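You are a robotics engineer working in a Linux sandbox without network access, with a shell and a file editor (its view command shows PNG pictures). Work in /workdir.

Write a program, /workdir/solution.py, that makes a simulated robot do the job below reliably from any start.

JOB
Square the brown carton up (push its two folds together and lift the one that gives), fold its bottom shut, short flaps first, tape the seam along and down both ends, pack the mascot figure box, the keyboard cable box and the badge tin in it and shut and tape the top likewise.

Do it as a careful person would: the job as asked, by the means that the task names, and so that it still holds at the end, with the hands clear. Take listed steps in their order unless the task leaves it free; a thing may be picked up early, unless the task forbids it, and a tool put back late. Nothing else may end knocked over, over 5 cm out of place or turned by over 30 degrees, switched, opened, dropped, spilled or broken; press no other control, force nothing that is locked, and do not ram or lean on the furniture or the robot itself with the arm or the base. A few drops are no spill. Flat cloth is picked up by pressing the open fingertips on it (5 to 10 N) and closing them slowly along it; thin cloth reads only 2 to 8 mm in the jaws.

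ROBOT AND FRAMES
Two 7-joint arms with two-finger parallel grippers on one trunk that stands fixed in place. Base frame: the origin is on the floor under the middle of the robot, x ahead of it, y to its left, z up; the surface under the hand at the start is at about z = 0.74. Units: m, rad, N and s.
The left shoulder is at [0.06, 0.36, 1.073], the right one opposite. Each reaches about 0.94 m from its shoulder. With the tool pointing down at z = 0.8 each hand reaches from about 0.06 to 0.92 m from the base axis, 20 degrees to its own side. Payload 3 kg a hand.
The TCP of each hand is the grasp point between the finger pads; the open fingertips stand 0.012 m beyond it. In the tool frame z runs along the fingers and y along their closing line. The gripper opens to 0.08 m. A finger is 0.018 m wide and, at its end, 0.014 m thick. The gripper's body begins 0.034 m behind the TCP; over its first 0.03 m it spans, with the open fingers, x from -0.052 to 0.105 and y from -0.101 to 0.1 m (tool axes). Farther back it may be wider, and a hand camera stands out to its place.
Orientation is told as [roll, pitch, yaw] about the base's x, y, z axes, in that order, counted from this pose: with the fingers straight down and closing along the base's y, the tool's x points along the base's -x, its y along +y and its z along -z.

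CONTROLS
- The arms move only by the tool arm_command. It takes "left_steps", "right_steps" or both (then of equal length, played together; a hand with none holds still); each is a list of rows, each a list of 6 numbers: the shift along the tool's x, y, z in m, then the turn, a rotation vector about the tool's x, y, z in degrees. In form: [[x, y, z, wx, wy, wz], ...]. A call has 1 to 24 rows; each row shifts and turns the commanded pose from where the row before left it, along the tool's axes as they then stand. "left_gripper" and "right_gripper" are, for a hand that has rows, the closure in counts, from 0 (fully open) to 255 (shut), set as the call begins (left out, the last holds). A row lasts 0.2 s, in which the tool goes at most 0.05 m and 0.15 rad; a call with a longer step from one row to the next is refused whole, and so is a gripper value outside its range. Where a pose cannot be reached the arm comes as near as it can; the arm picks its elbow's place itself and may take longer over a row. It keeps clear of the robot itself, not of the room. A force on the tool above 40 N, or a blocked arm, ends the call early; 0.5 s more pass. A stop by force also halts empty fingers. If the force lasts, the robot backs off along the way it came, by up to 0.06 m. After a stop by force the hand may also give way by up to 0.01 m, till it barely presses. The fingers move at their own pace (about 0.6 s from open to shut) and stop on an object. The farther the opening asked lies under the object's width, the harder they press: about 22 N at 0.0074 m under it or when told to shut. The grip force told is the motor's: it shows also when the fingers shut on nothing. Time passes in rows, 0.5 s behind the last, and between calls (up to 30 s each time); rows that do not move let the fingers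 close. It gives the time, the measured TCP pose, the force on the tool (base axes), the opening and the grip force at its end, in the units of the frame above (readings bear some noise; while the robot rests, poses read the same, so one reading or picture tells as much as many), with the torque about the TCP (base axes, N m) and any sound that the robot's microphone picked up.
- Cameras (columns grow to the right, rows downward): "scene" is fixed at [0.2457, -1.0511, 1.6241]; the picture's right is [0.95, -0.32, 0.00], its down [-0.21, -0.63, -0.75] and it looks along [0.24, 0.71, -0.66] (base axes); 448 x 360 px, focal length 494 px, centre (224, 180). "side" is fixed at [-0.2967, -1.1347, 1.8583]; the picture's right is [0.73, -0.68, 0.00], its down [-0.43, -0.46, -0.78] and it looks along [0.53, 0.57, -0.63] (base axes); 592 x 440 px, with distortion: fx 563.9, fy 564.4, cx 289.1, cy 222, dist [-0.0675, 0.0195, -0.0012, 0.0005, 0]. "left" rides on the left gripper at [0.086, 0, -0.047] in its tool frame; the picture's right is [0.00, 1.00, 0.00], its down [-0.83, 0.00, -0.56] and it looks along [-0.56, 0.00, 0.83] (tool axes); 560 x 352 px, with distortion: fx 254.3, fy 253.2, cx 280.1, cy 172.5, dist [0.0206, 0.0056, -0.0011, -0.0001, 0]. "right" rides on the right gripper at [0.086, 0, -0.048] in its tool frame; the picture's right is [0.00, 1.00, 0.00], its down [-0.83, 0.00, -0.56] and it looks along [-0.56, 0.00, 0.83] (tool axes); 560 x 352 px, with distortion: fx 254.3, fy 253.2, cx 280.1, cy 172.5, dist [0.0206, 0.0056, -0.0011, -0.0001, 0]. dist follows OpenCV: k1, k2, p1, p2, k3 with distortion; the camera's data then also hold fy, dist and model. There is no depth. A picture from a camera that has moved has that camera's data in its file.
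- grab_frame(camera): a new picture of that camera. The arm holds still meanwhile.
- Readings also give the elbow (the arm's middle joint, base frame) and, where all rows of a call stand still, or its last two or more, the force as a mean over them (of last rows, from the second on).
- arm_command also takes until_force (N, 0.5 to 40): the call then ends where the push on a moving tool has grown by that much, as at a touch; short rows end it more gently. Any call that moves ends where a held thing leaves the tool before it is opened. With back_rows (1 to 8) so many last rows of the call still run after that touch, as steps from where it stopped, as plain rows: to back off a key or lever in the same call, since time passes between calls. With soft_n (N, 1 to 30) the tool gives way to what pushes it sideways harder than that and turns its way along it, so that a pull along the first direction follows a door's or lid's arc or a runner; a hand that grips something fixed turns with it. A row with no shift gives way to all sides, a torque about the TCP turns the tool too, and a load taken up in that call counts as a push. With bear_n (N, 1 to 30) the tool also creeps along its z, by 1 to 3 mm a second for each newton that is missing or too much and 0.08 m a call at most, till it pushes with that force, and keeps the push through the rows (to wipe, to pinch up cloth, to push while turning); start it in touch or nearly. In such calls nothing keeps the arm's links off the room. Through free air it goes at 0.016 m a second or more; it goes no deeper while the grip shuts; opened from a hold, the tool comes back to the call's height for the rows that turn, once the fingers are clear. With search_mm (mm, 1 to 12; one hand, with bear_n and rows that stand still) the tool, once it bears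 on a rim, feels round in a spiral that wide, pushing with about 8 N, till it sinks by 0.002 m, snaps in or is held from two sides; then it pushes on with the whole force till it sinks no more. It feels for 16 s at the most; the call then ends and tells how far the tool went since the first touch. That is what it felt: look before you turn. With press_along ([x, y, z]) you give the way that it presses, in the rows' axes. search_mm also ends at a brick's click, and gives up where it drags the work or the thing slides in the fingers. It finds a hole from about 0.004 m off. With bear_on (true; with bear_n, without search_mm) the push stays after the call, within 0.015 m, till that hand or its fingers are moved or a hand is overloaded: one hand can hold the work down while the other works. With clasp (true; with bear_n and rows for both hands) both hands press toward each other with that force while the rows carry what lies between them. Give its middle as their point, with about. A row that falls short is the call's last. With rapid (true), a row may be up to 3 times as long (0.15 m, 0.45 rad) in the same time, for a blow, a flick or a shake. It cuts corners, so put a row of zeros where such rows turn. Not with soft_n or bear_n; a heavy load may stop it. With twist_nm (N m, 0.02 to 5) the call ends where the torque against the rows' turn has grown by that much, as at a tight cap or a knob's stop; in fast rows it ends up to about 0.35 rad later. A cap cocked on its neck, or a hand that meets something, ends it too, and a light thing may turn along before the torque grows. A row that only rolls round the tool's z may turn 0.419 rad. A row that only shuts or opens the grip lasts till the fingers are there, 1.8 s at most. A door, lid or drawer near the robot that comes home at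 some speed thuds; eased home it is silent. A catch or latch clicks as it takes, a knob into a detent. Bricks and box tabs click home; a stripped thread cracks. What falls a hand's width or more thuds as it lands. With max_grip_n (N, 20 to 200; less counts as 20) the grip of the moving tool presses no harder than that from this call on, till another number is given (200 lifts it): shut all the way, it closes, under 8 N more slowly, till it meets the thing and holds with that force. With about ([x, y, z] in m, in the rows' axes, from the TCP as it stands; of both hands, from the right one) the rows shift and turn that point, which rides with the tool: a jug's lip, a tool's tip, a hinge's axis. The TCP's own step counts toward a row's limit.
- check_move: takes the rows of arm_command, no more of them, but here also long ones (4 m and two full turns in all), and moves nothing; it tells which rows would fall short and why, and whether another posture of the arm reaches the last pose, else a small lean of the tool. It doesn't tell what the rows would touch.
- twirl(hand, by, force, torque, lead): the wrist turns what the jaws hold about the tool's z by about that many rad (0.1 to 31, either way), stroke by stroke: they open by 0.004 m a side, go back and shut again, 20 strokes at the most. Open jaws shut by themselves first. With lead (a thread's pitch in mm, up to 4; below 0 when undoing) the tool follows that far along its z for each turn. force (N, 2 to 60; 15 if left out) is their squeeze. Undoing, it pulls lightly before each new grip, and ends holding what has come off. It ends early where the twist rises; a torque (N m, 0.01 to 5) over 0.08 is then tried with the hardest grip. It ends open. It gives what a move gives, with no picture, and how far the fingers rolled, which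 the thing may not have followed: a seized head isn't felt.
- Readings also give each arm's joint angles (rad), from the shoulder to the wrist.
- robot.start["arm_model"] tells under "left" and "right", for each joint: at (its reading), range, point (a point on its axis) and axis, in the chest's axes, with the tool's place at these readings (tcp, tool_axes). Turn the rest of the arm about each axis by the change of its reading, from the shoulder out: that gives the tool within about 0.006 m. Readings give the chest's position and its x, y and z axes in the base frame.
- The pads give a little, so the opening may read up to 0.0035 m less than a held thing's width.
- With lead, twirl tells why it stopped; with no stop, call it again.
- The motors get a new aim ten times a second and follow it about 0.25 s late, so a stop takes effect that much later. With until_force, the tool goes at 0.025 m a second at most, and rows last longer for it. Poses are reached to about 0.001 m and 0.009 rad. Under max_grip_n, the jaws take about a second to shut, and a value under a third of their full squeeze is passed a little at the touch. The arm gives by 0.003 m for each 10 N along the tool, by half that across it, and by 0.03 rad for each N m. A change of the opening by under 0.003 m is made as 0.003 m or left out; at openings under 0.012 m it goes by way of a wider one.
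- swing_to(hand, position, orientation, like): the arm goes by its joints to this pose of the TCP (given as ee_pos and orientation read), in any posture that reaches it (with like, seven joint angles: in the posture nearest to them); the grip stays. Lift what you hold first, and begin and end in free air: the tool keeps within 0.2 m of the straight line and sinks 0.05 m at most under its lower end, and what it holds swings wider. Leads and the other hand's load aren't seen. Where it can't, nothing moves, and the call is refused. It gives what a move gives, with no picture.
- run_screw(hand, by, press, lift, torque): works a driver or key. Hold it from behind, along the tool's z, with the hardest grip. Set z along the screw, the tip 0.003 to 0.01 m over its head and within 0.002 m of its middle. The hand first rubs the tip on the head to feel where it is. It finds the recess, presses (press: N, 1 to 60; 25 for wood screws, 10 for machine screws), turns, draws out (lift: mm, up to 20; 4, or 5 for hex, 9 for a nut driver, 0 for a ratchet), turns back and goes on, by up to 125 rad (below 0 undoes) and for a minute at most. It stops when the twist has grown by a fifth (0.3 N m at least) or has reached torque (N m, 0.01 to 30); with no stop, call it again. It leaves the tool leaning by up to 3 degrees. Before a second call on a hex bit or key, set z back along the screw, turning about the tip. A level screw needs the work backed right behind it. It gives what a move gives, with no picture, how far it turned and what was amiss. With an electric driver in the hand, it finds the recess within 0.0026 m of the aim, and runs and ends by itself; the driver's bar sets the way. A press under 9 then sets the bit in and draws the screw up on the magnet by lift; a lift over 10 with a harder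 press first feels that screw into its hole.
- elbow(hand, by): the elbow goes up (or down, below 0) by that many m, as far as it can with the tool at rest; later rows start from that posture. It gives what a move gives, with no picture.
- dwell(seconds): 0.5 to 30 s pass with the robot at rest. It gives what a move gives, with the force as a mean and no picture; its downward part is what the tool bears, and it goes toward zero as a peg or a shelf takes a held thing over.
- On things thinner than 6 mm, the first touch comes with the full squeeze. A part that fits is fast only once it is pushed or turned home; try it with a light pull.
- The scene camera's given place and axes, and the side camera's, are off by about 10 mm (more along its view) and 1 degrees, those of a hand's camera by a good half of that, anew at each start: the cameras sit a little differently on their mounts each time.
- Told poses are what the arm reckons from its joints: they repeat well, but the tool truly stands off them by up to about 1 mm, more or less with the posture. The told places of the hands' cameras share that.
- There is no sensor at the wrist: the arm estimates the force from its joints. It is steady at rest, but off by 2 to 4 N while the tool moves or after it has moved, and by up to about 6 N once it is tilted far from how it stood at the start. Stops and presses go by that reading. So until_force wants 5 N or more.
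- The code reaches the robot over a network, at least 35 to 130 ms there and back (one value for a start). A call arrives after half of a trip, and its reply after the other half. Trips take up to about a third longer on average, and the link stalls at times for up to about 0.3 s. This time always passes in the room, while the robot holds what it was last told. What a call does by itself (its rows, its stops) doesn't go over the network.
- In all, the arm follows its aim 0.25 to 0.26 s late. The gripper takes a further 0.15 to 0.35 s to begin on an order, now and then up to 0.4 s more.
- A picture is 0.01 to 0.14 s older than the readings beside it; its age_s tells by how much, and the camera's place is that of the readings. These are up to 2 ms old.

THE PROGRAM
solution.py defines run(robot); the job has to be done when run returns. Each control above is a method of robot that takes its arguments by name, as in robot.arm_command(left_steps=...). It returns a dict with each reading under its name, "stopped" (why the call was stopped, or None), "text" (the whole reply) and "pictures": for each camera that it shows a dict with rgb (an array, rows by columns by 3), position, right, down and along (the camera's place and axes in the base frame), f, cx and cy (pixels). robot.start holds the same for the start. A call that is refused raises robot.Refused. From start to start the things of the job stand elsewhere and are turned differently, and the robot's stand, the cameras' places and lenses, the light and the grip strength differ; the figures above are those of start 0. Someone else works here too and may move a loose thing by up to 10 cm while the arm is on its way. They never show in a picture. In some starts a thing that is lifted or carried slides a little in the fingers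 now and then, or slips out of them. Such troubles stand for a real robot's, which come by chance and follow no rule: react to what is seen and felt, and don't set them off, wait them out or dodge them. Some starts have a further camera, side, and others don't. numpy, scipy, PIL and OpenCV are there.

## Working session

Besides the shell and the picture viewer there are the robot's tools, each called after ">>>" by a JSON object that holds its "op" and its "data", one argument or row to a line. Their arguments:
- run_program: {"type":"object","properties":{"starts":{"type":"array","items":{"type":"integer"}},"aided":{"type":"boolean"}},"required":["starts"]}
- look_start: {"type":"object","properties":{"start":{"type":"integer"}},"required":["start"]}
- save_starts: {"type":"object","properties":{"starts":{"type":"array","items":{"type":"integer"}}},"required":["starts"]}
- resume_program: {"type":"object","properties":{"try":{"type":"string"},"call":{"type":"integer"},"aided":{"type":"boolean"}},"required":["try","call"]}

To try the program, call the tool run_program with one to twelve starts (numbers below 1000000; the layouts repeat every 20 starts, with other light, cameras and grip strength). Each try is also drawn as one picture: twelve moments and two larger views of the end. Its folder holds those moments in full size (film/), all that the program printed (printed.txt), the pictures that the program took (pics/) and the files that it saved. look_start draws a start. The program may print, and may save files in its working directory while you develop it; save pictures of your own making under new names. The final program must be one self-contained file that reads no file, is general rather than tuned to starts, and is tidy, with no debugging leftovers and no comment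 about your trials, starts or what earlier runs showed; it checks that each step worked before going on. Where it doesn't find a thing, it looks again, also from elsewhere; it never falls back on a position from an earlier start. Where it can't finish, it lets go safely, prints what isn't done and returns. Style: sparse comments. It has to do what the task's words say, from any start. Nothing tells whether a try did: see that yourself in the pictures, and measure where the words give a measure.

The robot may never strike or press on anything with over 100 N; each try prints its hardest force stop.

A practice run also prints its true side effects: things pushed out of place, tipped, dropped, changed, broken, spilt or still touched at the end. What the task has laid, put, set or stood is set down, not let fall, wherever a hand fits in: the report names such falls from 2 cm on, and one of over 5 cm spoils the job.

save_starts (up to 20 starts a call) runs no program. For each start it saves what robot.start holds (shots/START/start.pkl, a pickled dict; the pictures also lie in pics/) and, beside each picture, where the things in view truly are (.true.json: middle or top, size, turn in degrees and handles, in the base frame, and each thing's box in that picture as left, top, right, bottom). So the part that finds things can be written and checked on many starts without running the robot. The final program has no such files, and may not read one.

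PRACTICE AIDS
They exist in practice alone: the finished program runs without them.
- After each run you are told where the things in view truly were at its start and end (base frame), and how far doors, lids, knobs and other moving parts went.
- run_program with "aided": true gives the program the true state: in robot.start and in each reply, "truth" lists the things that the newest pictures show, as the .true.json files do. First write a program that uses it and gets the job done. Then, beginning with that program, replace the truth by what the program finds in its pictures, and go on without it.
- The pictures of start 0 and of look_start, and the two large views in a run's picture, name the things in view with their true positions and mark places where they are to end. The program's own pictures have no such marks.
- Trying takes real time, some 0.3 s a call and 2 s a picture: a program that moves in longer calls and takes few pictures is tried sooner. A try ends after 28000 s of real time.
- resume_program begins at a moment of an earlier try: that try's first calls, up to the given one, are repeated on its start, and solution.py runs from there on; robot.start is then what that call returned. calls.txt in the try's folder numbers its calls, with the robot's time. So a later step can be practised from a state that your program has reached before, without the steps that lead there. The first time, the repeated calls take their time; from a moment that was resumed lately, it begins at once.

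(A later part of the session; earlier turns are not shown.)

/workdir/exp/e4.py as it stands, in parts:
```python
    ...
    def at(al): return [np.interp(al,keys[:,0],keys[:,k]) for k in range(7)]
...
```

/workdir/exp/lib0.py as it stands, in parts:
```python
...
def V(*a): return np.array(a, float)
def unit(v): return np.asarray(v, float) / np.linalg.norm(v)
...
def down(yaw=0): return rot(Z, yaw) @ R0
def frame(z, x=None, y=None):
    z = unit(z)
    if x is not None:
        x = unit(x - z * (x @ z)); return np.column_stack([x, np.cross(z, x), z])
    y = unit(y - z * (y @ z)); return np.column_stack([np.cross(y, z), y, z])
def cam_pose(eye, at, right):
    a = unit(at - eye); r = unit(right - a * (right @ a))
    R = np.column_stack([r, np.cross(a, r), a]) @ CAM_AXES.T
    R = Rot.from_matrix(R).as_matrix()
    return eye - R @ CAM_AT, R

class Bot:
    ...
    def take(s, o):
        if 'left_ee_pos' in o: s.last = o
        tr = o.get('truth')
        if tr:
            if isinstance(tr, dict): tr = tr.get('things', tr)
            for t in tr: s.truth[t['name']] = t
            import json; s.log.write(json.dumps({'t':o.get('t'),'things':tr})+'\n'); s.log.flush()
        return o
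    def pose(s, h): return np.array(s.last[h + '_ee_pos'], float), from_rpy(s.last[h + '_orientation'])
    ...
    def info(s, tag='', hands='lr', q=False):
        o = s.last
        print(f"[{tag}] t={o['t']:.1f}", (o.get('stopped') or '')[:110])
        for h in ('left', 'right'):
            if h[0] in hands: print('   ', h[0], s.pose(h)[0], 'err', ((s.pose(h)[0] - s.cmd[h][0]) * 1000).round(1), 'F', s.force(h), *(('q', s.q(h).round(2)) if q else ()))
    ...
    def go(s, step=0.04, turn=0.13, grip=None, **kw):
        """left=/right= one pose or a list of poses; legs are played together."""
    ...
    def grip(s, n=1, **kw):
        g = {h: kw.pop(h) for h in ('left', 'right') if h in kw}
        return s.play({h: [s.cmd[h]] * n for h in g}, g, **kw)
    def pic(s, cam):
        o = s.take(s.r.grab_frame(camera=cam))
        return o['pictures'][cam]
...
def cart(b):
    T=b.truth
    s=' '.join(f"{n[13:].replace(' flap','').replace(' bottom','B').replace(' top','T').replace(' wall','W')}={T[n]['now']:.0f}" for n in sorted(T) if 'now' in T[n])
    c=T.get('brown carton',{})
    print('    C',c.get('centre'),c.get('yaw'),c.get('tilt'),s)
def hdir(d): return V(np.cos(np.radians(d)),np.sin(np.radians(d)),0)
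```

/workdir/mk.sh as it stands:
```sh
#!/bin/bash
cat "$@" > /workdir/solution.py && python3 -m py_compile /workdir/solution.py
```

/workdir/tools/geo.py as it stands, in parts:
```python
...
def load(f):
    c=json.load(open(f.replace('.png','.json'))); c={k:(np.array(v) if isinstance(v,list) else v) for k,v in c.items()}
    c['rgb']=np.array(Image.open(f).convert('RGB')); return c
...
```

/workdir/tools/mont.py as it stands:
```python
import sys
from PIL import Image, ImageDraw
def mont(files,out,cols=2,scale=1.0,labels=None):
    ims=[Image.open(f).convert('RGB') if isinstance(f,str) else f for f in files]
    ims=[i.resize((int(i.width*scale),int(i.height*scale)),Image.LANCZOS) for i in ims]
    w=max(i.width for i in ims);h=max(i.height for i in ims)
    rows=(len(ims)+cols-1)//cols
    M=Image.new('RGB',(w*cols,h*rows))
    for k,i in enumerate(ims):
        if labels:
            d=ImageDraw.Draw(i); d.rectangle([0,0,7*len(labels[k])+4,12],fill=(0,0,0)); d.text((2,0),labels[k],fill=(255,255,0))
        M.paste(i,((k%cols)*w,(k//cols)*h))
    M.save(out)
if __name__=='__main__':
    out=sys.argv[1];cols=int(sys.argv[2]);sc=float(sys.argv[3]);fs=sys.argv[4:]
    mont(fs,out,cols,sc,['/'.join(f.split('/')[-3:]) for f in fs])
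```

View /workdir/v/a.png

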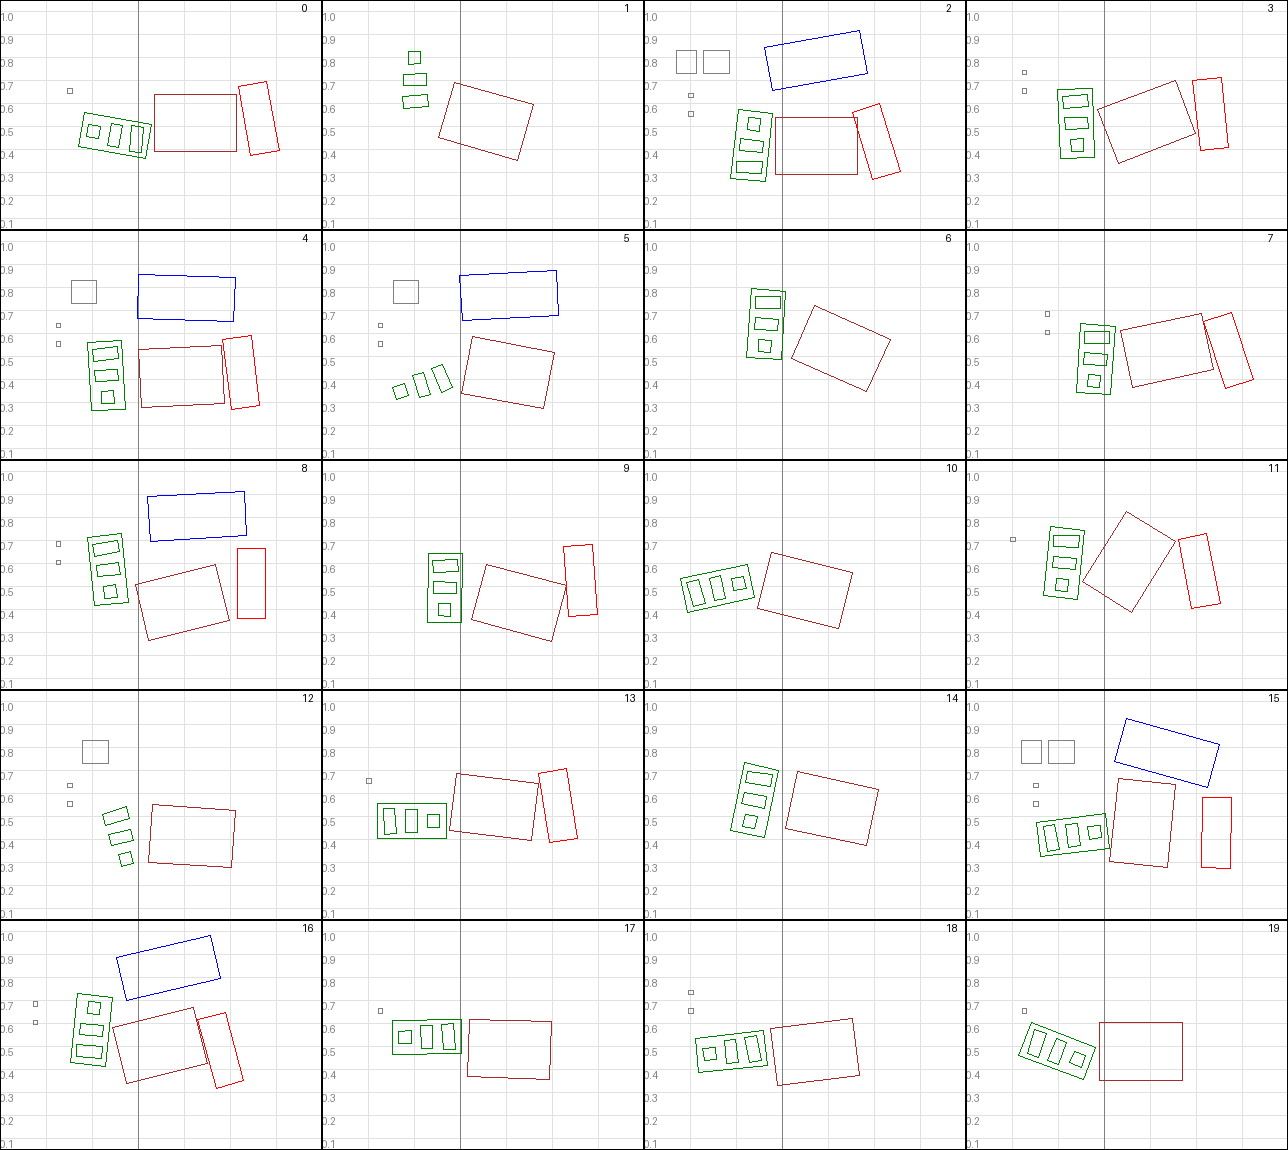

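```bash
cd /workdir && cat > exp/kin.py <<'E'
class Arm:
    def __init__(s, start, hand):
        m = start['arm_model'][hand]
        C = np.array(start['chest axes'], float).T; o = np.array(start['chest position'], float)
        s.at = np.array(m['at']); s.lo, s.hi = np.array(m['range']).T
        s.pt = np.array(m['point']) @ C.T + o
        s.ax = np.array([unit(C @ a) for a in np.array(m['axis'])])
        s.tcp = C @ m['tcp'] + o
        s.R = Rot.from_matrix(C @ np.array(m['tool_axes']).T).as_matrix()
        s.K = np.array([[[0, -a[2], a[1]], [a[2], 0, -a[0]], [-a[1], a[0], 0]] for a in s.ax]); s.K2 = s.K @ s.K
    def fk(s, q):
        R, t, pts, axes = np.eye(3), np.zeros(3), [], []
        for i, d in enumerate(q - s.at):
            pts.append(R @ s.pt[i] + t); axes.append(R @ s.ax[i])
            R = R @ (np.eye(3) + np.sin(d) * s.K[i] + (1 - np.cos(d)) * s.K2[i])
            t = pts[-1] - R @ s.pt[i]
        return R @ s.tcp + t, R @ s.R, np.array(pts), np.array(axes)
    def margin(s, q): return np.minimum(q - s.lo, s.hi - q)
    def ik(s, p, R, q, iters=60, centre=0.3):
        q = np.array(q, float)
        for k in range(iters):
            pk, Rk, pts, axes = s.fk(q)
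            e = np.r_[p - pk, 0.25 * Rot.from_matrix(R @ Rk.T).as_rotvec()]
            J = np.vstack([np.cross(axes, pk - pts).T, 0.25 * axes.T])
            Ji = J.T @ np.linalg.inv(J @ J.T + 1e-4 * np.eye(6))
            push = np.exp(-(q - s.lo) / 0.3) - np.exp(-(s.hi - q) / 0.3)
            d = Ji @ e + (centre if k < iters - 6 else 0) * (np.eye(7) - Ji @ J) @ push
            q = np.clip(q + d * min(1, 0.4 / (np.abs(d).max() + 1e-9)), s.lo, s.hi)
            if np.abs(d).max() < 2e-3: break
        return q, np.linalg.norm(e)
E
cat > tools/reach.py <<'E'
import pickle,sys
exec(open('exp/lib0.py').read()); exec(open('exp/kin.py').read())
st=pickle.load(open('shots/8/start.pkl','rb')); A=Arm(st,'right')
def gunpose(roller,t,phi,ug=-0.045,beta=0):
    # phi>0: handle leans toward travel
    u=-np.cos(np.radians(phi))*Z-np.sin(np.radians(phi))*t; v=np.sin(np.radians(phi))*Z-np.cos(np.radians(phi))*t; w=np.cross(u,v)
    p=roller+(ug-0.1415)*u+0.033*v
    return p,frame(-w*np.cos(np.radians(beta))+u*np.sin(np.radians(beta)),y=v)
def path(c,t,H):
    e=0.109+0.012
    return [(c-e*t+(H-.045)*Z,-30),(c-e*t+H*Z,-30),(c-.109*t+(H+.012)*Z,-15),(c+(H+.012)*Z,10),(c+.109*t+(H+.012)*Z,30),(c+e*t+H*Z,60),(c+e*t+(H-.05)*Z,65),(c+e*t+(H-.05)*Z,30)]
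if __name__=='__main__':
  for cx,cy in((.38,-.2),(.45,-.2),(.55,-.2),(.42,-.1),(.55,-.1)):
    for psi in (90,110,130,150,180):
        out=[]
        for H in (.176,.105):
            q=A.at.copy(); worst=9;wj=0;el=9
            for r,phi in path(V(cx,cy,.74),hdir(psi),H):
                p,R=gunpose(r,hdir(psi),phi); q,e=A.ik(p,R,q); m=A.margin(q)
                mm=m.min() if e<.002 else -e
                if mm<worst: worst,wj=mm,m.argmin()+1
                el=min(el,A.fk(q)[2][3][2])
            out.append(f'{worst:5.2f} j{wj} elbow z {el:.2f}')
        print(cx,cy,psi,out)
E
python3 tools/reach.py
```

```text
0.38 -0.2 90 ['-0.60 j5 elbow z 0.96', '-0.81 j2 elbow z 1.10']
0.38 -0.2 110 ['-0.12 j2 elbow z 1.01', '-0.10 j4 elbow z 1.06']
0.38 -0.2 130 ['-0.04 j2 elbow z 0.98', '-0.08 j2 elbow z 0.96']
0.38 -0.2 150 ['-0.21 j3 elbow z 0.95', '-0.21 j3 elbow z 0.95']
0.38 -0.2 180 ['-0.34 j1 elbow z 1.05', '-0.38 j3 elbow z 1.09']
0.45 -0.2 90 ['-0.13 j4 elbow z 1.06', '-0.05 j4 elbow z 1.15']
0.45 -0.2 110 ['-0.06 j2 elbow z 1.02', '-0.36 j4 elbow z 1.02']
0.45 -0.2 130 ['-0.09 j2 elbow z 0.98', '-0.04 j4 elbow z 1.06']
0.45 -0.2 150 ['-0.46 j3 elbow z 0.95', '-0.11 j4 elbow z 1.11']
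0.45 -0.2 180 ['-0.54 j1 elbow z 0.95', '-0.80 j3 elbow z 1.13']
0.55 -0.2 90 ['-0.13 j5 elbow z 1.08', '-0.17 j5 elbow z 1.20']
0.55 -0.2 110 ['-0.30 j5 elbow z 1.03', '-0.06 j5 elbow z 1.01']
0.55 -0.2 130 ['-0.17 j5 elbow z 1.35', '-0.16 j5 elbow z 1.11']
0.55 -0.2 150 ['-0.02 j4 elbow z 1.26', '-0.03 j4 elbow z 1.27']
0.55 -0.2 180 ['-0.04 j4 elbow z 1.21', '-0.01 j4 elbow z 1.17']
0.42 -0.1 90 ['-0.10 j4 elbow z 1.25', '-0.08 j4 elbow z 1.21']
0.42 -0.1 110 ['-0.09 j2 elbow z 1.02', '-0.06 j5 elbow z 1.09']
0.42 -0.1 130 ['-0.06 j2 elbow z 1.00', '-0.03 j5 elbow z 1.00']
0.42 -0.1 150 ['-0.14 j2 elbow z 0.97', '-0.03 j4 elbow z 1.06']
0.42 -0.1 180 ['-0.88 j1 elbow z 1.05', '-0.35 j3 elbow z 1.00']
0.55 -0.1 90 ['-0.05 j5 elbow z 1.28', '-0.07 j5 elbow z 1.18']
0.55 -0.1 110 ['-0.21 j5 elbow z 1.34', '-0.05 j5 elbow z 1.05']
0.55 -0.1 130 ['-0.09 j5 elbow z 1.01', '-0.13 j5 elbow z 1.06']
0.55 -0.1 150 ['-0.06 j5 elbow z 1.31', '-0.05 j5 elbow z 1.21']
0.55 -0.1 180 ['-0.05 j4 elbow z 1.21', '-0.01 j4 elbow z 1.17']
```

```bash
cd /workdir && cat > tools/reach2.py <<'E'
exec(open('tools/reach.py').read().split("if __name__")[0])
rng=np.random.default_rng(0)
def dense(P):
    out=[]
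    for (r0,f0),(r1,f1) in zip(P,P[1:]):
        n=max(1,int(max(np.linalg.norm(r1-r0)/.06,abs(f1-f0)/15)))
        out+=[(r0+(r1-r0)*k/n,f0+(f1-f0)*k/n) for k in range(n)]
    return out+[P[-1]]
def best(poses,n=14):
    B=(-9,None,None)
    for s in range(n):
        q=rng.uniform(A.lo+.2,A.hi-.2); q[3]=2.3; q[1]=rng.uniform(-.5,1.2); q[0]=rng.uniform(-1.5,1.5)
        q,e=A.ik(*poses[0],q,80)
        if e>.002: continue
        worst=9;Q=[]
        for p,R in poses:
            q,e=A.ik(p,R,q,25); m=A.margin(q).min() if e<.002 else -e
            worst=min(worst,m); Q.append(q)
            if worst<B[0]: break
        if worst>B[0]: B=(worst,Q[0],Q[-1])
    return B
if __name__=='__main__':
  print(A.fk(A.at)[0],st['right_ee_pos'])
  for cx,cy in((.40,-.15),(.55,-.15)):
    for psi in (60,90,120,150,180):
      for beta in (0,):
        w,q0,q1=best([gunpose(r,hdir(psi),phi,beta=beta) for r,phi in dense(path(V(cx,cy,.74),hdir(psi),.14))])
        print(cx,cy,psi,beta,round(w,2),None if q0 is None else (q0.round(1),q1.round(1)))
E
time python3 tools/reach2.py
```

```text
[ 0.5019 -0.2862  1.0632] [0.5021, -0.2865, 1.0631]
0.4 -0.15 60 0 -9 None
0.4 -0.15 90 0 -9 None
0.4 -0.15 120 0 -0.07 (array([-1.5, -1.5,  1.9,  2.9, -2.9,  1.8,  2. ]), array([-0. , -0.7,  1.4,  2.8, -2.2,  0.8, -0.4]))
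0.4 -0.15 150 0 -0.19 (array([-1.1,  0.5,  1. ,  2.4,  1.7,  1.1,  0.9]), array([ 0.9, -1.7,  2.9,  3. ,  2.9,  0.4,  2.1]))
0.4 -0.15 180 0 -0.31 (array([ 0.4,  0.6, -0.5,  2. ,  1.7,  1.8,  1.2]), array([-1.3,  1.7, -2.9,  3. , -2.9, -0.5, -0.6]))
0.55 -0.15 60 0 -9 None
0.55 -0.15 90 0 -9 None
0.55 -0.15 120 0 -0.08 (array([-1.1,  0.4,  0.9,  2.3,  2.3,  1. ,  0.7]), array([-0.6, -1.7,  1.8,  2.5,  2.9,  0.5,  1.4]))
0.55 -0.15 150 0 0.06 (array([ 2.2, -1. , -2. ,  1.9,  1.3,  0.7,  1.2]), array([ 1.8, -0.9, -1.4,  2.8,  2.5,  0.7, -1. ]))
0.55 -0.15 180 0 -0.04 (array([-0.2,  1. ,  0.4,  1.3,  1.3,  1.4,  1.5]), array([-0.3, -0.2,  0.4,  2.9,  1.6,  1.6, -0.1]))
real	0m5.581s
user	0m5.653s
sys	0m0.064s
```

```bash
cd /workdir && cat > tools/reach3.py <<'E'
exec(open('tools/reach2.py').read().split("if __name__")[0])
F=np.diag([-1.,-1,1])
for beta,ug,flip in ((0,-.045,1),(28,-.045,1),(28,-.045,0),(60,-.14,1),(90,-.14,1),(90,-.14,0)):
  for cx,cy in((.40,-.12),(.52,-.12)):
    out=[]
    for psi in ((90,120,150,180) if beta<50 else (90,135,180,225,270,0)):
        P=[gunpose(r,hdir(psi),phi,ug=ug,beta=beta) for r,phi in dense(path(V(cx,cy,.74),hdir(psi),.14))]
        if flip: P=[(p,R@F) for p,R in P]
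        w,q0,q1=best(P,12); out.append(f'{psi}:{w:.2f}')
    print(beta,flip,cx,cy,out)
E
time python3 tools/reach3.py
```

```text
Traceback (most recent call last):
  File "/workdir/tools/reach3.py", line 1, in <module>
    exec(open('tools/reach2.py').read().split("if __name__")[0])
    ~~~~^^^^^^^^^^^^^^^^^^^^^^^^^^^^^^^^^^^^^^^^^^^^^^^^^^^^^^^^
  File "<string>", line 1
    exec(open('tools/reach.py').read().split("
                                             ^
SyntaxError: unterminated string literal (detected at line 1)

real	0m0.052s
user	0m0.044s
sys	0m0.007s
```

```bash
cd /workdir && sed -i "1s/.*/import sys; sys.path.insert(0,'tools')\nfrom reach2 import */" tools/reach3.py && sed -i "1s/.*/import sys; sys.path.insert(0,'tools')\nfrom reach import */" tools/reach2.py && time python3 tools/reach3.py
```

```text
0 1 0.4 -0.12 ['90:-9.00', '120:-0.04', '150:-0.16', '180:-0.39']
0 1 0.52 -0.12 ['90:-0.06', '120:-0.07', '150:-0.15', '180:-0.11']
28 1 0.4 -0.12 ['90:-0.52', '120:0.12', '150:0.11', '180:-0.35']
28 1 0.52 -0.12 ['90:0.24', '120:0.02', '150:-0.01', '180:-0.38']
28 0 0.4 -0.12 ['90:0.00', '120:0.16', '150:0.12', '180:-0.73']
28 0 0.52 -0.12 ['90:0.17', '120:0.03', '150:0.02', '180:-0.14']
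60 1 0.4 -0.12 ['90:-0.39', '135:0.42', '180:-0.14', '225:-9.00', '270:-9.00', '0:-0.27']
60 1 0.52 -0.12 ['90:-0.44', '135:0.55', '180:-9.00', '225:-9.00', '270:-9.00', '0:-0.28']
90 1 0.4 -0.12 ['90:-0.10', '135:0.76', '180:-9.00', '225:-9.00', '270:0.36', '0:-0.50']
90 1 0.52 -0.12 ['90:-0.15', '135:0.82', '180:-9.00', '225:-9.00', '270:-9.00', '0:-0.28']
90 0 0.4 -0.12 ['90:-0.10', '135:0.35', '180:-9.00', '225:-9.00', '270:0.40', '0:-0.18']
90 0 0.52 -0.12 ['90:-0.15', '135:0.19', '180:-9.00', '225:-9.00', '270:-9.00', '0:-0.26']
real	0m29.082s
user	0m29.097s
sys	0m0.094s
```

```bash
cd /workdir && cat > exp/kin.py <<'E'
def spin(axis, ang):
    return Rot.from_rotvec(np.asarray(ang)[..., None] * axis).as_matrix()
def turn_between(w, u, v):
    return np.arctan2(np.cross(u, v) @ w, (u * v).sum(-1) - (u @ w) * (v @ w))
def two_turns(w1, w2, u, v, sign):
    """Angles about w1 and w2 that take u to v (w2 first)."""
    k, n = w1 @ w2, np.cross(w1, w2)
    a = (k * (u @ w2) - v @ w1) / (k * k - 1); b = (k * (v @ w1) - u @ w2) / (k * k - 1)
    g = ((u * u).sum(-1) - a * a - b * b - 2 * a * b * k) / (n @ n)
    m = a[:, None] * w1 + b[:, None] * w2 + sign * np.sqrt(np.abs(g))[:, None] * n
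    return turn_between(w1, m, v), turn_between(w2, u, m), g >= 0
class Arm:
    def __init__(s, start, hand):
        m = start['arm_model'][hand]
        C = np.array(start['chest axes'], float).T; o = np.array(start['chest position'], float)
        s.at = np.array(m['at']); s.lo, s.hi = np.array(m['range']).T
        s.pt = np.array(m['point']) @ C.T + o
        s.ax = np.array([unit(C @ a) for a in np.array(m['axis'])])
        s.tcp = C @ m['tcp'] + o
        s.R = Rot.from_matrix(C @ np.array(m['tool_axes']).T).as_matrix()
    def fk(s, q):
        R, t, pts = np.eye(3), np.zeros(3), []
        for i, d in enumerate(q - s.at):
            pts.append(R @ s.pt[i] + t)
            R = R @ spin(s.ax[i], d)
            t = pts[-1] - R @ s.pt[i]
        return R @ s.tcp + t, R @ s.R, np.array(pts)
    def margin(s, q): return np.minimum(q - s.lo, s.hi - q)
    def postures(s, p, R, n=230):
        """All joint solutions within the limits, sampled over the last joint."""
        ax, S, E, W, F = s.ax, s.pt[1], s.pt[3], s.pt[5], s.pt[6]
        d7 = np.linspace(s.lo[6], s.hi[6], n) - s.at[6]
        Rt = R @ s.R.T
        G = Rt @ spin(ax[6], -d7)
        Wn = p + Rt @ (F - s.tcp) + G @ (W - F)
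        u, v = (x - ax[3] * (x @ ax[3]) for x in (W - E, S - E))
        c = (u @ u + v @ v - ((Wn - S) ** 2).sum(-1)) / (2 * np.linalg.norm(u) * np.linalg.norm(v))
        mid = turn_between(ax[3], u, v)
        d4 = mid + np.sign(-mid) * np.arccos(np.clip(c, -1, 1))
        R4 = spin(ax[3], d4); out = []
        for s1 in (1, -1):
            d5, d6, ok = two_turns(ax[4], ax[5], np.einsum('nji,nj->ni', G, S - Wn), (S - E) @ R4 + E - W, s1)
            M = G @ (R4 @ spin(ax[4], d5) @ spin(ax[5], d6)).transpose(0, 2, 1)
            for s2 in (1, -1):
                d1, d2, ok2 = two_turns(ax[0], ax[1], np.tile(ax[2], (n, 1)), M @ ax[2], s2)
                N = (spin(ax[0], d1) @ spin(ax[1], d2)).transpose(0, 2, 1) @ M
                d3 = turn_between(ax[2], np.tile(ax[3], (n, 1)), N @ ax[3])
                q = np.column_stack([d1, d2, d3, d4, d5, d6, d7]) + s.at
                mid7 = (s.lo + s.hi) / 2
                q = (q - mid7 + np.pi) % (2 * np.pi) - np.pi + mid7
                out.append(q[ok & ok2 & (np.abs(c) <= 1) & (s.margin(q).min(1) >= 0)])
        return np.vstack(out)
    def route(s, poses, q0=None, jump=0.45):
        """The joint path along the poses that keeps farthest from the limits."""
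        Q, back = [], []
        for k, (p, R) in enumerate(poses):
            q = s.postures(p, R)
            if not len(q): return -1 + k / len(poses), None
            m = s.margin(q).min(1)
            if k == 0: score = m if q0 is None else np.where(np.abs(q - q0).max(1) < jump, m, -9)
            else:
                D = np.abs(q[:, None] - Q[-1][None]).max(2)
                c = np.where(D < jump, score[None] - 0.01 * D, -9); back.append(c.argmax(1)); score = np.minimum(c.max(1), m)
            if score.max() < -1: return -1 + k / len(poses), None
            Q.append(q)
        i = score.argmax(); best = score[i]; path = [Q[-1][i]]
        for q, b in zip(Q[-2::-1], back[::-1]): i = b[i]; path.append(q[i])
        return best, np.array(path[::-1])
E
cat > tools/reach.py <<'E'
import pickle,sys
exec(open('exp/lib0.py').read()); exec(open('exp/kin.py').read())
st=pickle.load(open('shots/8/start.pkl','rb')); A=Arm(st,'right'); AL=Arm(st,'left')
FL=np.diag([-1.,-1,1])
def gunpose(roller,t,phi,ug=-0.045,beta=0,flip=0):
    u=-np.cos(np.radians(phi))*Z-np.sin(np.radians(phi))*t; v=np.sin(np.radians(phi))*Z-np.cos(np.radians(phi))*t; w=np.cross(u,v)
    p=roller+(ug-0.1415)*u+0.033*v
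    R=frame(-w*np.cos(np.radians(beta))+u*np.sin(np.radians(beta)),y=v)
    return p,(R@FL if flip else R)
def path(c,t,H):
    e=0.109+0.012
    return [(c-e*t+(H-.045)*Z,-30),(c-e*t+H*Z,-30),(c-.109*t+(H+.012)*Z,-15),(c+(H+.012)*Z,10),(c+.109*t+(H+.012)*Z,30),(c+e*t+H*Z,60),(c+e*t+(H-.05)*Z,65),(c+e*t+(H-.05)*Z,30)]
def dense(P):
    out=[]
    for (r0,f0),(r1,f1) in zip(P,P[1:]):
        n=max(1,int(np.ceil(max(np.linalg.norm(r1-r0)/.04,abs(f1-f0)/9))))
        out+=[(r0+(r1-r0)*k/n,f0+(f1-f0)*k/n) for k in range(n)]
    return out+[P[-1]]
if __name__=='__main__':
  for a in (A,AL):
    q=a.at+.3; p,R,_=a.fk(q); t=time.time(); Q=a.postures(p,R); print(len(Q),time.time()-t,np.abs(Q-q).max(1).min(),max(np.linalg.norm(a.fk(x)[0]-p) for x in Q))
  for beta,ug,flip in ((0,-.045,0),(0,-.045,1),(28,-.045,1),(45,-.14,1),(60,-.14,1),(90,-.14,1),(90,-.14,0)):
    for cx,cy in((.38,-.12),(.52,-.12)):
      out=[]
      for psi in (0,45,70,90,110,130,150,180,225,270,315):
        w,Q=A.route([gunpose(r,hdir(psi),phi,ug,beta,flip) for r,phi in dense(path(V(cx,cy,.74),hdir(psi),.14))])
        out.append(f'{psi}:{w:.2f}' if w>0 else '-')
      print(beta,flip,cx,cy,' '.join(out))
E
time python3 tools/reach.py
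```

```text
179 0.003641843795776367 0.6311515321931975 6.29611442226059e-05
135 0.0034279823303222656 0.020671990223178338 0.00014482890525627714
0 0 0.38 -0.12 0:0.57 45:0.13 - - - - - - 225:0.37 270:0.73 315:0.52
0 0 0.52 -0.12 - - 70:0.09 - - - - - - - -
0 1 0.38 -0.12 - - - - - - - - 225:0.18 270:0.37 -
0 1 0.52 -0.12 - - - - - - - - - - -
28 1 0.38 -0.12 - - - - 110:0.10 130:0.16 150:0.14 - - 270:0.40 -
28 1 0.52 -0.12 - - 70:0.01 90:0.25 110:0.43 130:0.39 150:0.16 - - - -
45 1 0.38 -0.12 - - - - 110:0.22 130:0.26 150:0.14 - - - -
45 1 0.52 -0.12 - - - 90:0.30 110:0.56 130:0.53 150:0.25 - - - -
60 1 0.38 -0.12 - - - - 110:0.38 130:0.42 150:0.32 - - - -
60 1 0.52 -0.12 - - - - 110:0.69 130:0.67 150:0.33 - - - -
90 1 0.38 -0.12 - - - - 110:0.10 130:0.77 150:0.60 - - 270:0.36 315:0.22
90 1 0.52 -0.12 - - - - - 130:1.01 - - - - -
90 0 0.38 -0.12 - - - - 110:0.10 130:0.42 150:0.27 - - 270:0.47 315:0.75
90 0 0.52 -0.12 - - - - - 130:0.32 - - - - -
real	0m10.643s
user	0m10.346s
sys	0m0.282s
```

```bash
cd /workdir
cat > exp/g0.py <<'E'
def gunpose(roller,t,phi,ug=-0.045,beta=0):
    u=-np.cos(np.radians(phi))*Z-np.sin(np.radians(phi))*t; v=np.sin(np.radians(phi))*Z-np.cos(np.radians(phi))*t; w=np.cross(u,v)
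    return roller+(ug-0.1415)*u+0.033*v, frame(-w*np.cos(np.radians(beta))+u*np.sin(np.radians(beta)),y=v)
def gun(b):
    g=b.truth['red tape gun']; p,R=b.pose('right')
    c=R.T@(V(*g['centre'])-p); h=R.T@(V(*g['handles'][0])-p)
    print('    gun in tool: centre',(c*1000).round(),'handle',(h*1000).round(),'yaw',g['yaw'],'tilt',g['tilt'],'w',b.last['right_width'],'G',b.last['right_grasp_force'],'M',V(*b.last['right_wrist_torque']))
    for n,t in b.truth.items():
        if 'tape' in n and n!='red tape gun': print('    ',t)
E
cat > exp/e7.py <<'E'
def run(robot):
    b = Bot(robot)
    g=b.truth['red tape gun']; u=hdir(g['yaw']); v=np.cross(Z,u)
    p=V(*g['centre'])-0.045*u-0.016*v; p[2]=0.767; R=down(g['yaw'])
    b.go(right=[(p+0.1*Z,R),(p,R)],grip={'right':90}); b.info('at','r')
    b.grip(right=255,n=3); b.info('shut','r'); gun(b)
    b.go(right=(p+0.03*Z,R),step=0.005); b.take(robot.dwell(seconds=1)); b.info('lift','r'); gun(b)
    b.go(right=(p+0.15*Z,R),step=0.02); b.take(robot.dwell(seconds=2)); b.info('lift2','r'); b.pic('side'); gun(b)
    t=-Y
    b.go(right=gunpose(V(0.43,-0.21,0.82),t,0),step=0.03,turn=0.1); b.take(robot.dwell(seconds=1)); b.info('use','r',q=True); b.pic('side'); b.pic('scene'); gun(b)
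    b.go(left=cam_pose(V(0.45,0.06,0.86),V(0.43,-0.21,0.82),X)); b.pic('left'); b.info('look','l')
E
./mk.sh exp/lib0.py exp/g0.py exp/e7.py
```

```text
(no output)
```

>>> {"op": "run_program", "data": {
  "starts": [8],
  "aided": true
}}

```text
start 8: the program ran to its end; ended at 23 s after 13 calls; force stops 0; side effects: prize tape gun is still touched; picture: runs/011_start8/film.png
truly, at the start (base frame, m): mascot figure box middle [0.667, 0.139, 0.767], turned -80.0 degrees; brown carton inside top [0.367, -0.13, 0.818], turned -76.0 degrees; keyboard cable box middle [0.573, 0.13, 0.762], turned -84.0 degrees; badge tin middle [0.478, 0.12, 0.761], turned -84.0 degrees; prize board middle [0.573, 0.13, 0.743], turned -84.0 degrees; brown carton back top flap middle [0.533, -0.243, 0.751], turned to 0.0 degrees (shut 90.0, open 0.0); brown carton back wall middle [0.447, -0.264, 0.751], turned to 178.0 degrees (shut 90.0, open 0.0); brown carton left top flap middle [0.485, -0.069, 0.748], turned to 0.0 degrees (shut 90.0, open 0.0); purple lead middle [0.605, 0.345, 0.743]; brown carton front top flap middle [0.496, -0.097, 0.742], turned to 0.0 degrees (shut 90.0, open 0.0); brown carton back bottom flap middle [0.361, -0.286, 0.751], turned to 0.0 degrees (shut 90.0, open 0.0); brown carton right bottom flap middle [0.372, -0.314, 0.744], turned to -0.0 degrees (shut 90.0, open 0.0); brown carton left wall middle [0.403, -0.09, 0.748], turned to 2.0 degrees (shut 90.0, open 0.0); blue lead middle [0.684, 0.345, 0.743]; red tape gun middle [0.513, -0.494, 0.769], turned 0.0 degrees; carton leaflet middle [0.805, -0.258, 0.873], turned -87.0 degrees
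truly, at the end (base frame, m): brown carton inside top [0.367, -0.13, 0.818], turned -76.0 degrees; keyboard cable box middle [0.573, 0.13, 0.762], turned -84.0 degrees; badge tin middle [0.478, 0.12, 0.761], turned -84.0 degrees; red tape gun middle [0.431, -0.159, 0.962], turned 177.0 degrees; brown carton left top flap middle [0.485, -0.069, 0.748], turned to 0.0 degrees (shut 90.0, open 0.0); brown carton left wall middle [0.403, -0.09, 0.748], turned to 2.0 degrees (shut 90.0, open 0.0); brown carton front top flap middle [0.496, -0.097, 0.742], turned to 0.0 degrees (shut 90.0, open 0.0); brown carton left bottom flap middle [0.32, -0.11, 0.748], turned to 0.0 degrees (shut 90.0, open 0.0); brown carton front bottom flap middle [0.324, -0.141, 0.742], turned to 0.0 degrees (shut 90.0, open 0.0); prize board middle [0.573, 0.13, 0.743], turned -84.0 degrees; brown carton back top flap middle [0.533, -0.243, 0.751], turned to 0.0 degrees (shut 90.0, open 0.0); brown carton back wall middle [0.447, -0.264, 0.751], turned to 178.0 degrees (shut 90.0, open 0.0); brown carton back bottom flap middle [0.361, -0.286, 0.751], turned to 0.0 degrees (shut 90.0, open 0.0); brown carton right bottom flap middle [0.372, -0.314, 0.744], turned to -0.0 degrees (shut 90.0, open 0.0); carton leaflet middle [0.805, -0.258, 0.873], turned -87.0 degrees; purple lead middle [0.605, 0.345, 0.743]
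truly, parts that move: brown carton back top flap turns from 90 (shut) to 0 (open) degrees: 0 at the start, 0 to 0 on the way, 0 at the end; brown carton back wall turns from 90 (shut) to 0 (open) degrees: 178 at the start, 178 to 178 on the way, 178 at the end; brown carton left top flap turns from 90 (shut) to 0 (open) degrees: 0 at the start, 0 to 0 on the way, 0 at the end; brown carton front top flap turns from 90 (shut) to 0 (open) degrees: 0 at the start, 0 to 0 on the way, 0 at the end; brown carton back bottom flap turns from 90 (shut) to 0 (open) degrees: 0 at the start, 0 to 0 on the way, 0 at the end; brown carton right bottom flap turns from 90 (shut) to 0 (open) degrees: -0 at the start, -0 to -0 on the way, -0 at the end; brown carton left wall turns from 90 (shut) to 0 (open) degrees: 2 at the start, 2 to 2 on the way, 2 at the end; brown carton front bottom flap turns from 90 (shut) to 0 (open) degrees: 0 at the start, 0 to 0 on the way, 0 at the end
[at] t=2.8 
    r [ 0.4672 -0.5089  0.7675] err [-0.8  1.1  0.5] F [-0.1  0.8  0.3]
[shut] t=4.9 
    r [ 0.4671 -0.5093  0.7672] err [-0.9  0.7  0.2] F [-0.1  1.2  1.8]
    gun in tool: centre [-46.  17.  -2.] handle [47.  0. -2.] yaw 0.0 tilt 0 w 0.0218 G 38.0 M [-0.08  0.47  0.09]
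[lift] t=8.6 
    r [ 0.4674 -0.5095  0.7975] err [-0.6  0.5  0.5] F [-0.1 -0.2 -6.9]
    gun in tool: centre [-46.  18.  -1.] handle [47.  1. -2.] yaw 0.0 tilt 0 w 0.0218 G 38.1 M [-0.16  0.49  0.05]
[lift2] t=13.0 
    r [ 0.467  -0.5101  0.9176] err [-1.  -0.1  0.6] F [ 1.  -1.1 -4.3]
    gun in tool: centre [-46.  17.  -2.] handle [48.  0. -3.] yaw 0.0 tilt 0 w 0.0218 G 38.4 M [-0.29  0.55  0.11]
[use] t=18.7 
    r [ 0.4297 -0.1767  1.007 ] err [-0.3  0.3  0.5] F [ 1.   2.  -2.1] q [0.16 0.63 0.12 1.66 0.38 2.37 0.35]
    gun in tool: centre [-45.  18.  -1.] handle [48. -0. -2.] yaw 177.0 tilt 90 w 0.0218 G 38.1 M [-0.63 -0.38  0.1 ]
[look] t=22.4 
    l [ 0.4436 -0.0337  0.8918] err [ 0.  -0.7  0.8] F [-2.4  0.4  1.3]
```

```bash
cd /workdir && ls runs/011_start8/pics; cat runs/011_start8/calls.txt | cut -c1-100; python3 tools/mont.py v/a.png 2 1.2 $(ls runs/011_start8/pics/*.png | tail -4)
```

```text
000_left.json
000_left.png
000_right.json
000_right.png
000_scene.json
000_scene.png
000_side.json
000_side.png
009_side.json
009_side.png
013_side.json
013_side.png
014_scene.json
014_scene.png
016_left.json
016_left.png
1 2.8 s arm_command
2 4.9 s arm_command
3 6.9 s arm_command
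4 8.6 s dwell
5 10.4 s arm_command
6 13.0 s dwell
7 13.2 s grab_frame
8 17.1 s arm_command
9 18.7 s dwell
10 18.8 s grab_frame
11 19.0 s grab_frame
12 22.4 s arm_command
13 22.6 s grab_frame
```

View /workdir/v/a.png

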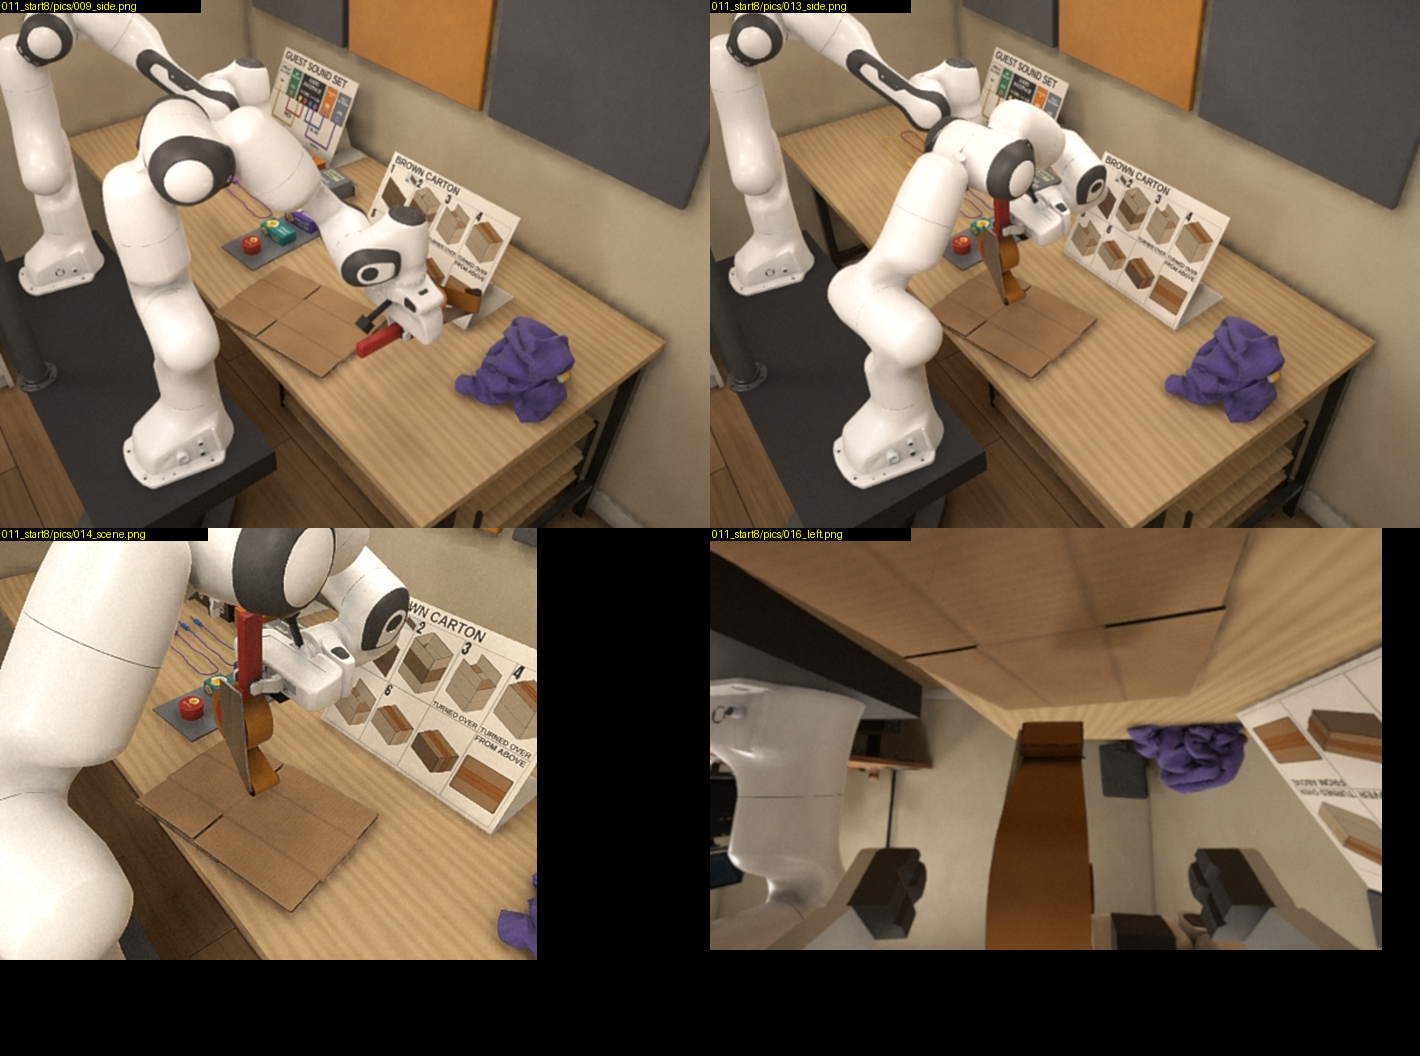

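```bash
cd /workdir && cat > exp/e8.py <<'E'
def run(robot):
    b = Bot(robot); t=-Y
    b.cmd['right']=gunpose(V(0.43,-0.21,0.82),t,0)
    b.go(left=cam_pose(V(0.30,-0.07,0.80),V(0.43,-0.25,0.80),V(0.8,0.6,0))); b.info('look','l'); b.pic('left')
    z=0.7505+0.012
    b.go(right=gunpose(V(0.43,-0.20,z+0.006),t,0),step=0.02); b.info('near','r')
    for dz in (0.0,-0.003,-0.005):
        b.go(right=gunpose(V(0.43,-0.20,z+dz),t,0),step=0.002); b.info(f'dz{dz}','r')
    b.pic('left'); gun(b)
    for y in (-0.22,-0.26,-0.31):
        b.go(right=gunpose(V(0.43,y,z-0.005),t,0),step=0.005); b.info(f'y{y}','r'); b.pic('left'); gun(b); cart(b)
    b.pic('scene')
E
./mk.sh exp/lib0.py exp/g0.py exp/e8.py
```

```text
(no output)
```

>>> {"op": "resume_program", "data": {
  "try": "011_start8",
  "call": 13,
  "aided": true
}}

```text
start 8: the program ran to its end; ended at 39 s after 14 calls; force stops 0; side effects: prize tape gun is still touched; picture: runs/012_start8/film.png
truly, at the start (base frame, m): mascot figure box middle [0.667, 0.139, 0.767], turned -80.0 degrees; brown carton inside top [0.367, -0.13, 0.818], turned -76.0 degrees; keyboard cable box middle [0.573, 0.13, 0.762], turned -84.0 degrees; badge tin middle [0.478, 0.12, 0.761], turned -84.0 degrees; prize board middle [0.573, 0.13, 0.743], turned -84.0 degrees; brown carton back top flap middle [0.533, -0.243, 0.751], turned to 0.0 degrees (shut 90.0, open 0.0); brown carton back wall middle [0.447, -0.264, 0.751], turned to 178.0 degrees (shut 90.0, open 0.0); brown carton left top flap middle [0.485, -0.069, 0.748], turned to 0.0 degrees (shut 90.0, open 0.0); purple lead middle [0.605, 0.345, 0.743]; brown carton front top flap middle [0.496, -0.097, 0.742], turned to 0.0 degrees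 (shut 90.0, open 0.0); brown carton back bottom flap middle [0.361, -0.286, 0.751], turned to 0.0 degrees (shut 90.0, open 0.0); brown carton right bottom flap middle [0.372, -0.314, 0.744], turned to -0.0 degrees (shut 90.0, open 0.0); brown carton left wall middle [0.403, -0.09, 0.748], turned to 2.0 degrees (shut 90.0, open 0.0); blue lead middle [0.684, 0.345, 0.743]; red tape gun middle [0.513, -0.494, 0.769], turned 0.0 degrees; carton leaflet middle [0.805, -0.258, 0.873], turned -87.0 degrees
truly, at the end (base frame, m): mascot figure box middle [0.667, 0.139, 0.767], turned -80.0 degrees; brown carton inside top [0.368, -0.133, 0.822], turned -76.0 degrees; keyboard cable box middle [0.573, 0.13, 0.762], turned -84.0 degrees; badge tin middle [0.478, 0.12, 0.761], turned -84.0 degrees; red tape gun middle [0.432, -0.259, 0.902], turned -114.0 degrees; brown carton left bottom flap middle [0.321, -0.111, 0.753], turned to 0.0 degrees (shut 90.0, open 0.0); brown carton front bottom flap middle [0.324, -0.141, 0.745], turned to 0.1 degrees (shut 90.0, open 0.0); brown carton left wall middle [0.403, -0.09, 0.753], turned to 2.0 degrees (shut 90.0, open 0.0); brown carton back bottom flap middle [0.361, -0.286, 0.749], turned to 0.0 degrees (shut 90.0, open 0.0); brown carton left top flap middle [0.485, -0.069, 0.753], turned to 0.0 degrees (shut 90.0, open 0.0); brown carton back wall middle [0.447, -0.265, 0.749], turned to 178.0 degrees (shut 90.0, open 0.0); brown carton right bottom flap middle [0.372, -0.314, 0.742], turned to 0.1 degrees (shut 90.0, open 0.0); brown carton back top flap middle [0.533, -0.243, 0.749], turned to 0.0 degrees (shut 90.0, open 0.0); prize board middle [0.573, 0.13, 0.743], turned -84.0 degrees; carton leaflet middle [0.805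, -0.258, 0.873], turned -87.0 degrees
truly, parts that move: brown carton back top flap turns from 90 (shut) to 0 (open) degrees: 0 at the start, 0 to 0 on the way, 0 at the end; brown carton back wall turns from 90 (shut) to 0 (open) degrees: 178 at the start, 178 to 178 on the way, 178 at the end; brown carton left top flap turns from 90 (shut) to 0 (open) degrees: 0 at the start, 0 to 0 on the way, 0 at the end; brown carton front top flap turns from 90 (shut) to 0 (open) degrees: 0 at the start, 0 to 0.1 on the way, 0.1 at the end; brown carton back bottom flap turns from 90 (shut) to 0 (open) degrees: 0 at the start, 0 to 0 on the way, 0 at the end; brown carton right bottom flap turns from 90 (shut) to 0 (open) degrees: -0 at the start, -0 to 0.1 on the way, 0.1 at the end; brown carton left wall turns from 90 (shut) to 0 (open) degrees: 2 at the start, 2 to 2 on the way, 2 at the end; brown carton front bottom flap turns from 90 (shut) to 0 (open) degrees: 0 at the start, 0 to 0.1 on the way, 0.1 at the end
[look] t=26.4 
    l [ 0.3521 -0.1404  0.845 ] err [0.8 0.7 0.7] F [-1.3 -1.3 -1.3]
[near] t=27.8 
    r [ 0.4296 -0.1669  0.9554] err [-0.4  0.1  0.4] F [ 2.5  3.1 -0.6]
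[dz0.0] t=29.2 
    r [ 0.4298 -0.1668  0.9515] err [-0.2  0.2  2.5] F [0.1 2.  5.5]
[dz-0.003] t=30.2 
    r [ 0.43   -0.1659  0.951 ] err [0.  1.1 5. ] F [ 1.2  4.7 13.7]
[dz-0.005] t=31.3 
    r [ 0.4299 -0.1663  0.9508] err [-0.1  0.7  6.8] F [ 1.1  4.4 19.6]
    gun in tool: centre [-46.  18.  -1.] handle [48.  1. -2.] yaw -106.0 tilt 90 w 0.0218 G 37.5 M [-0.99 -0.24  0.06]
[y-0.22] t=32.9 
    r [ 0.4297 -0.186   0.9509] err [-0.3  1.   6.9] F [-1.9  7.9 22. ]
    gun in tool: centre [-46.  17.  -1.] handle [48.  1. -2.] yaw -106.0 tilt 90 w 0.0218 G 38.2 M [-0.87 -0.35  0.35]
    C None None None backB=0 backT=0 backW=178 frontB=0 frontT=0 leftB=0 leftT=0 leftW=2 rightB=0
[y-0.26] t=35.5 
    r [ 0.4299 -0.226   0.9494] err [-0.1  1.   5.4] F [-0.4  6.  15.9]
    gun in tool: centre [-45.  18.  -1.] handle [48.  0. -2.] yaw -106.0 tilt 90 w 0.0218 G 38.2 M [-0.95 -0.26  0.45]
    C None None None backB=0 backT=0 backW=178 frontB=0 frontT=0 leftB=0 leftT=0 leftW=2 rightB=0
[y-0.31] t=38.5 
    r [ 0.4299 -0.2762  0.9479] err [-0.1  0.8  3.9] F [ 0.4  3.7 11.4]
    gun in tool: centre [-46.  18.  -2.] handle [48.  1. -2.] yaw -114.0 tilt 90 w 0.0218 G 38.1 M [-0.87 -0.19  0.18]
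    C None None None backB=0 backT=0 backW=178 frontB=0 frontT=0 leftB=0 leftT=0 leftW=2 rightB=0
```

```bash
cd /workdir && python3 - <<'E'
import sys,glob; sys.path.insert(0,'tools')
from mont import mont
from PIL import Image
fs=sorted(glob.glob('runs/012_start8/pics/*.png'))[-6:]
ims=[Image.open(f).convert('RGB').rotate(180) if 'left' in f else Image.open(f).convert('RGB') for f in fs]
mont(ims,'v/a.png',2,1.1,[f.split('/')[-1] for f in fs])
E
```

```text
(no output)
```

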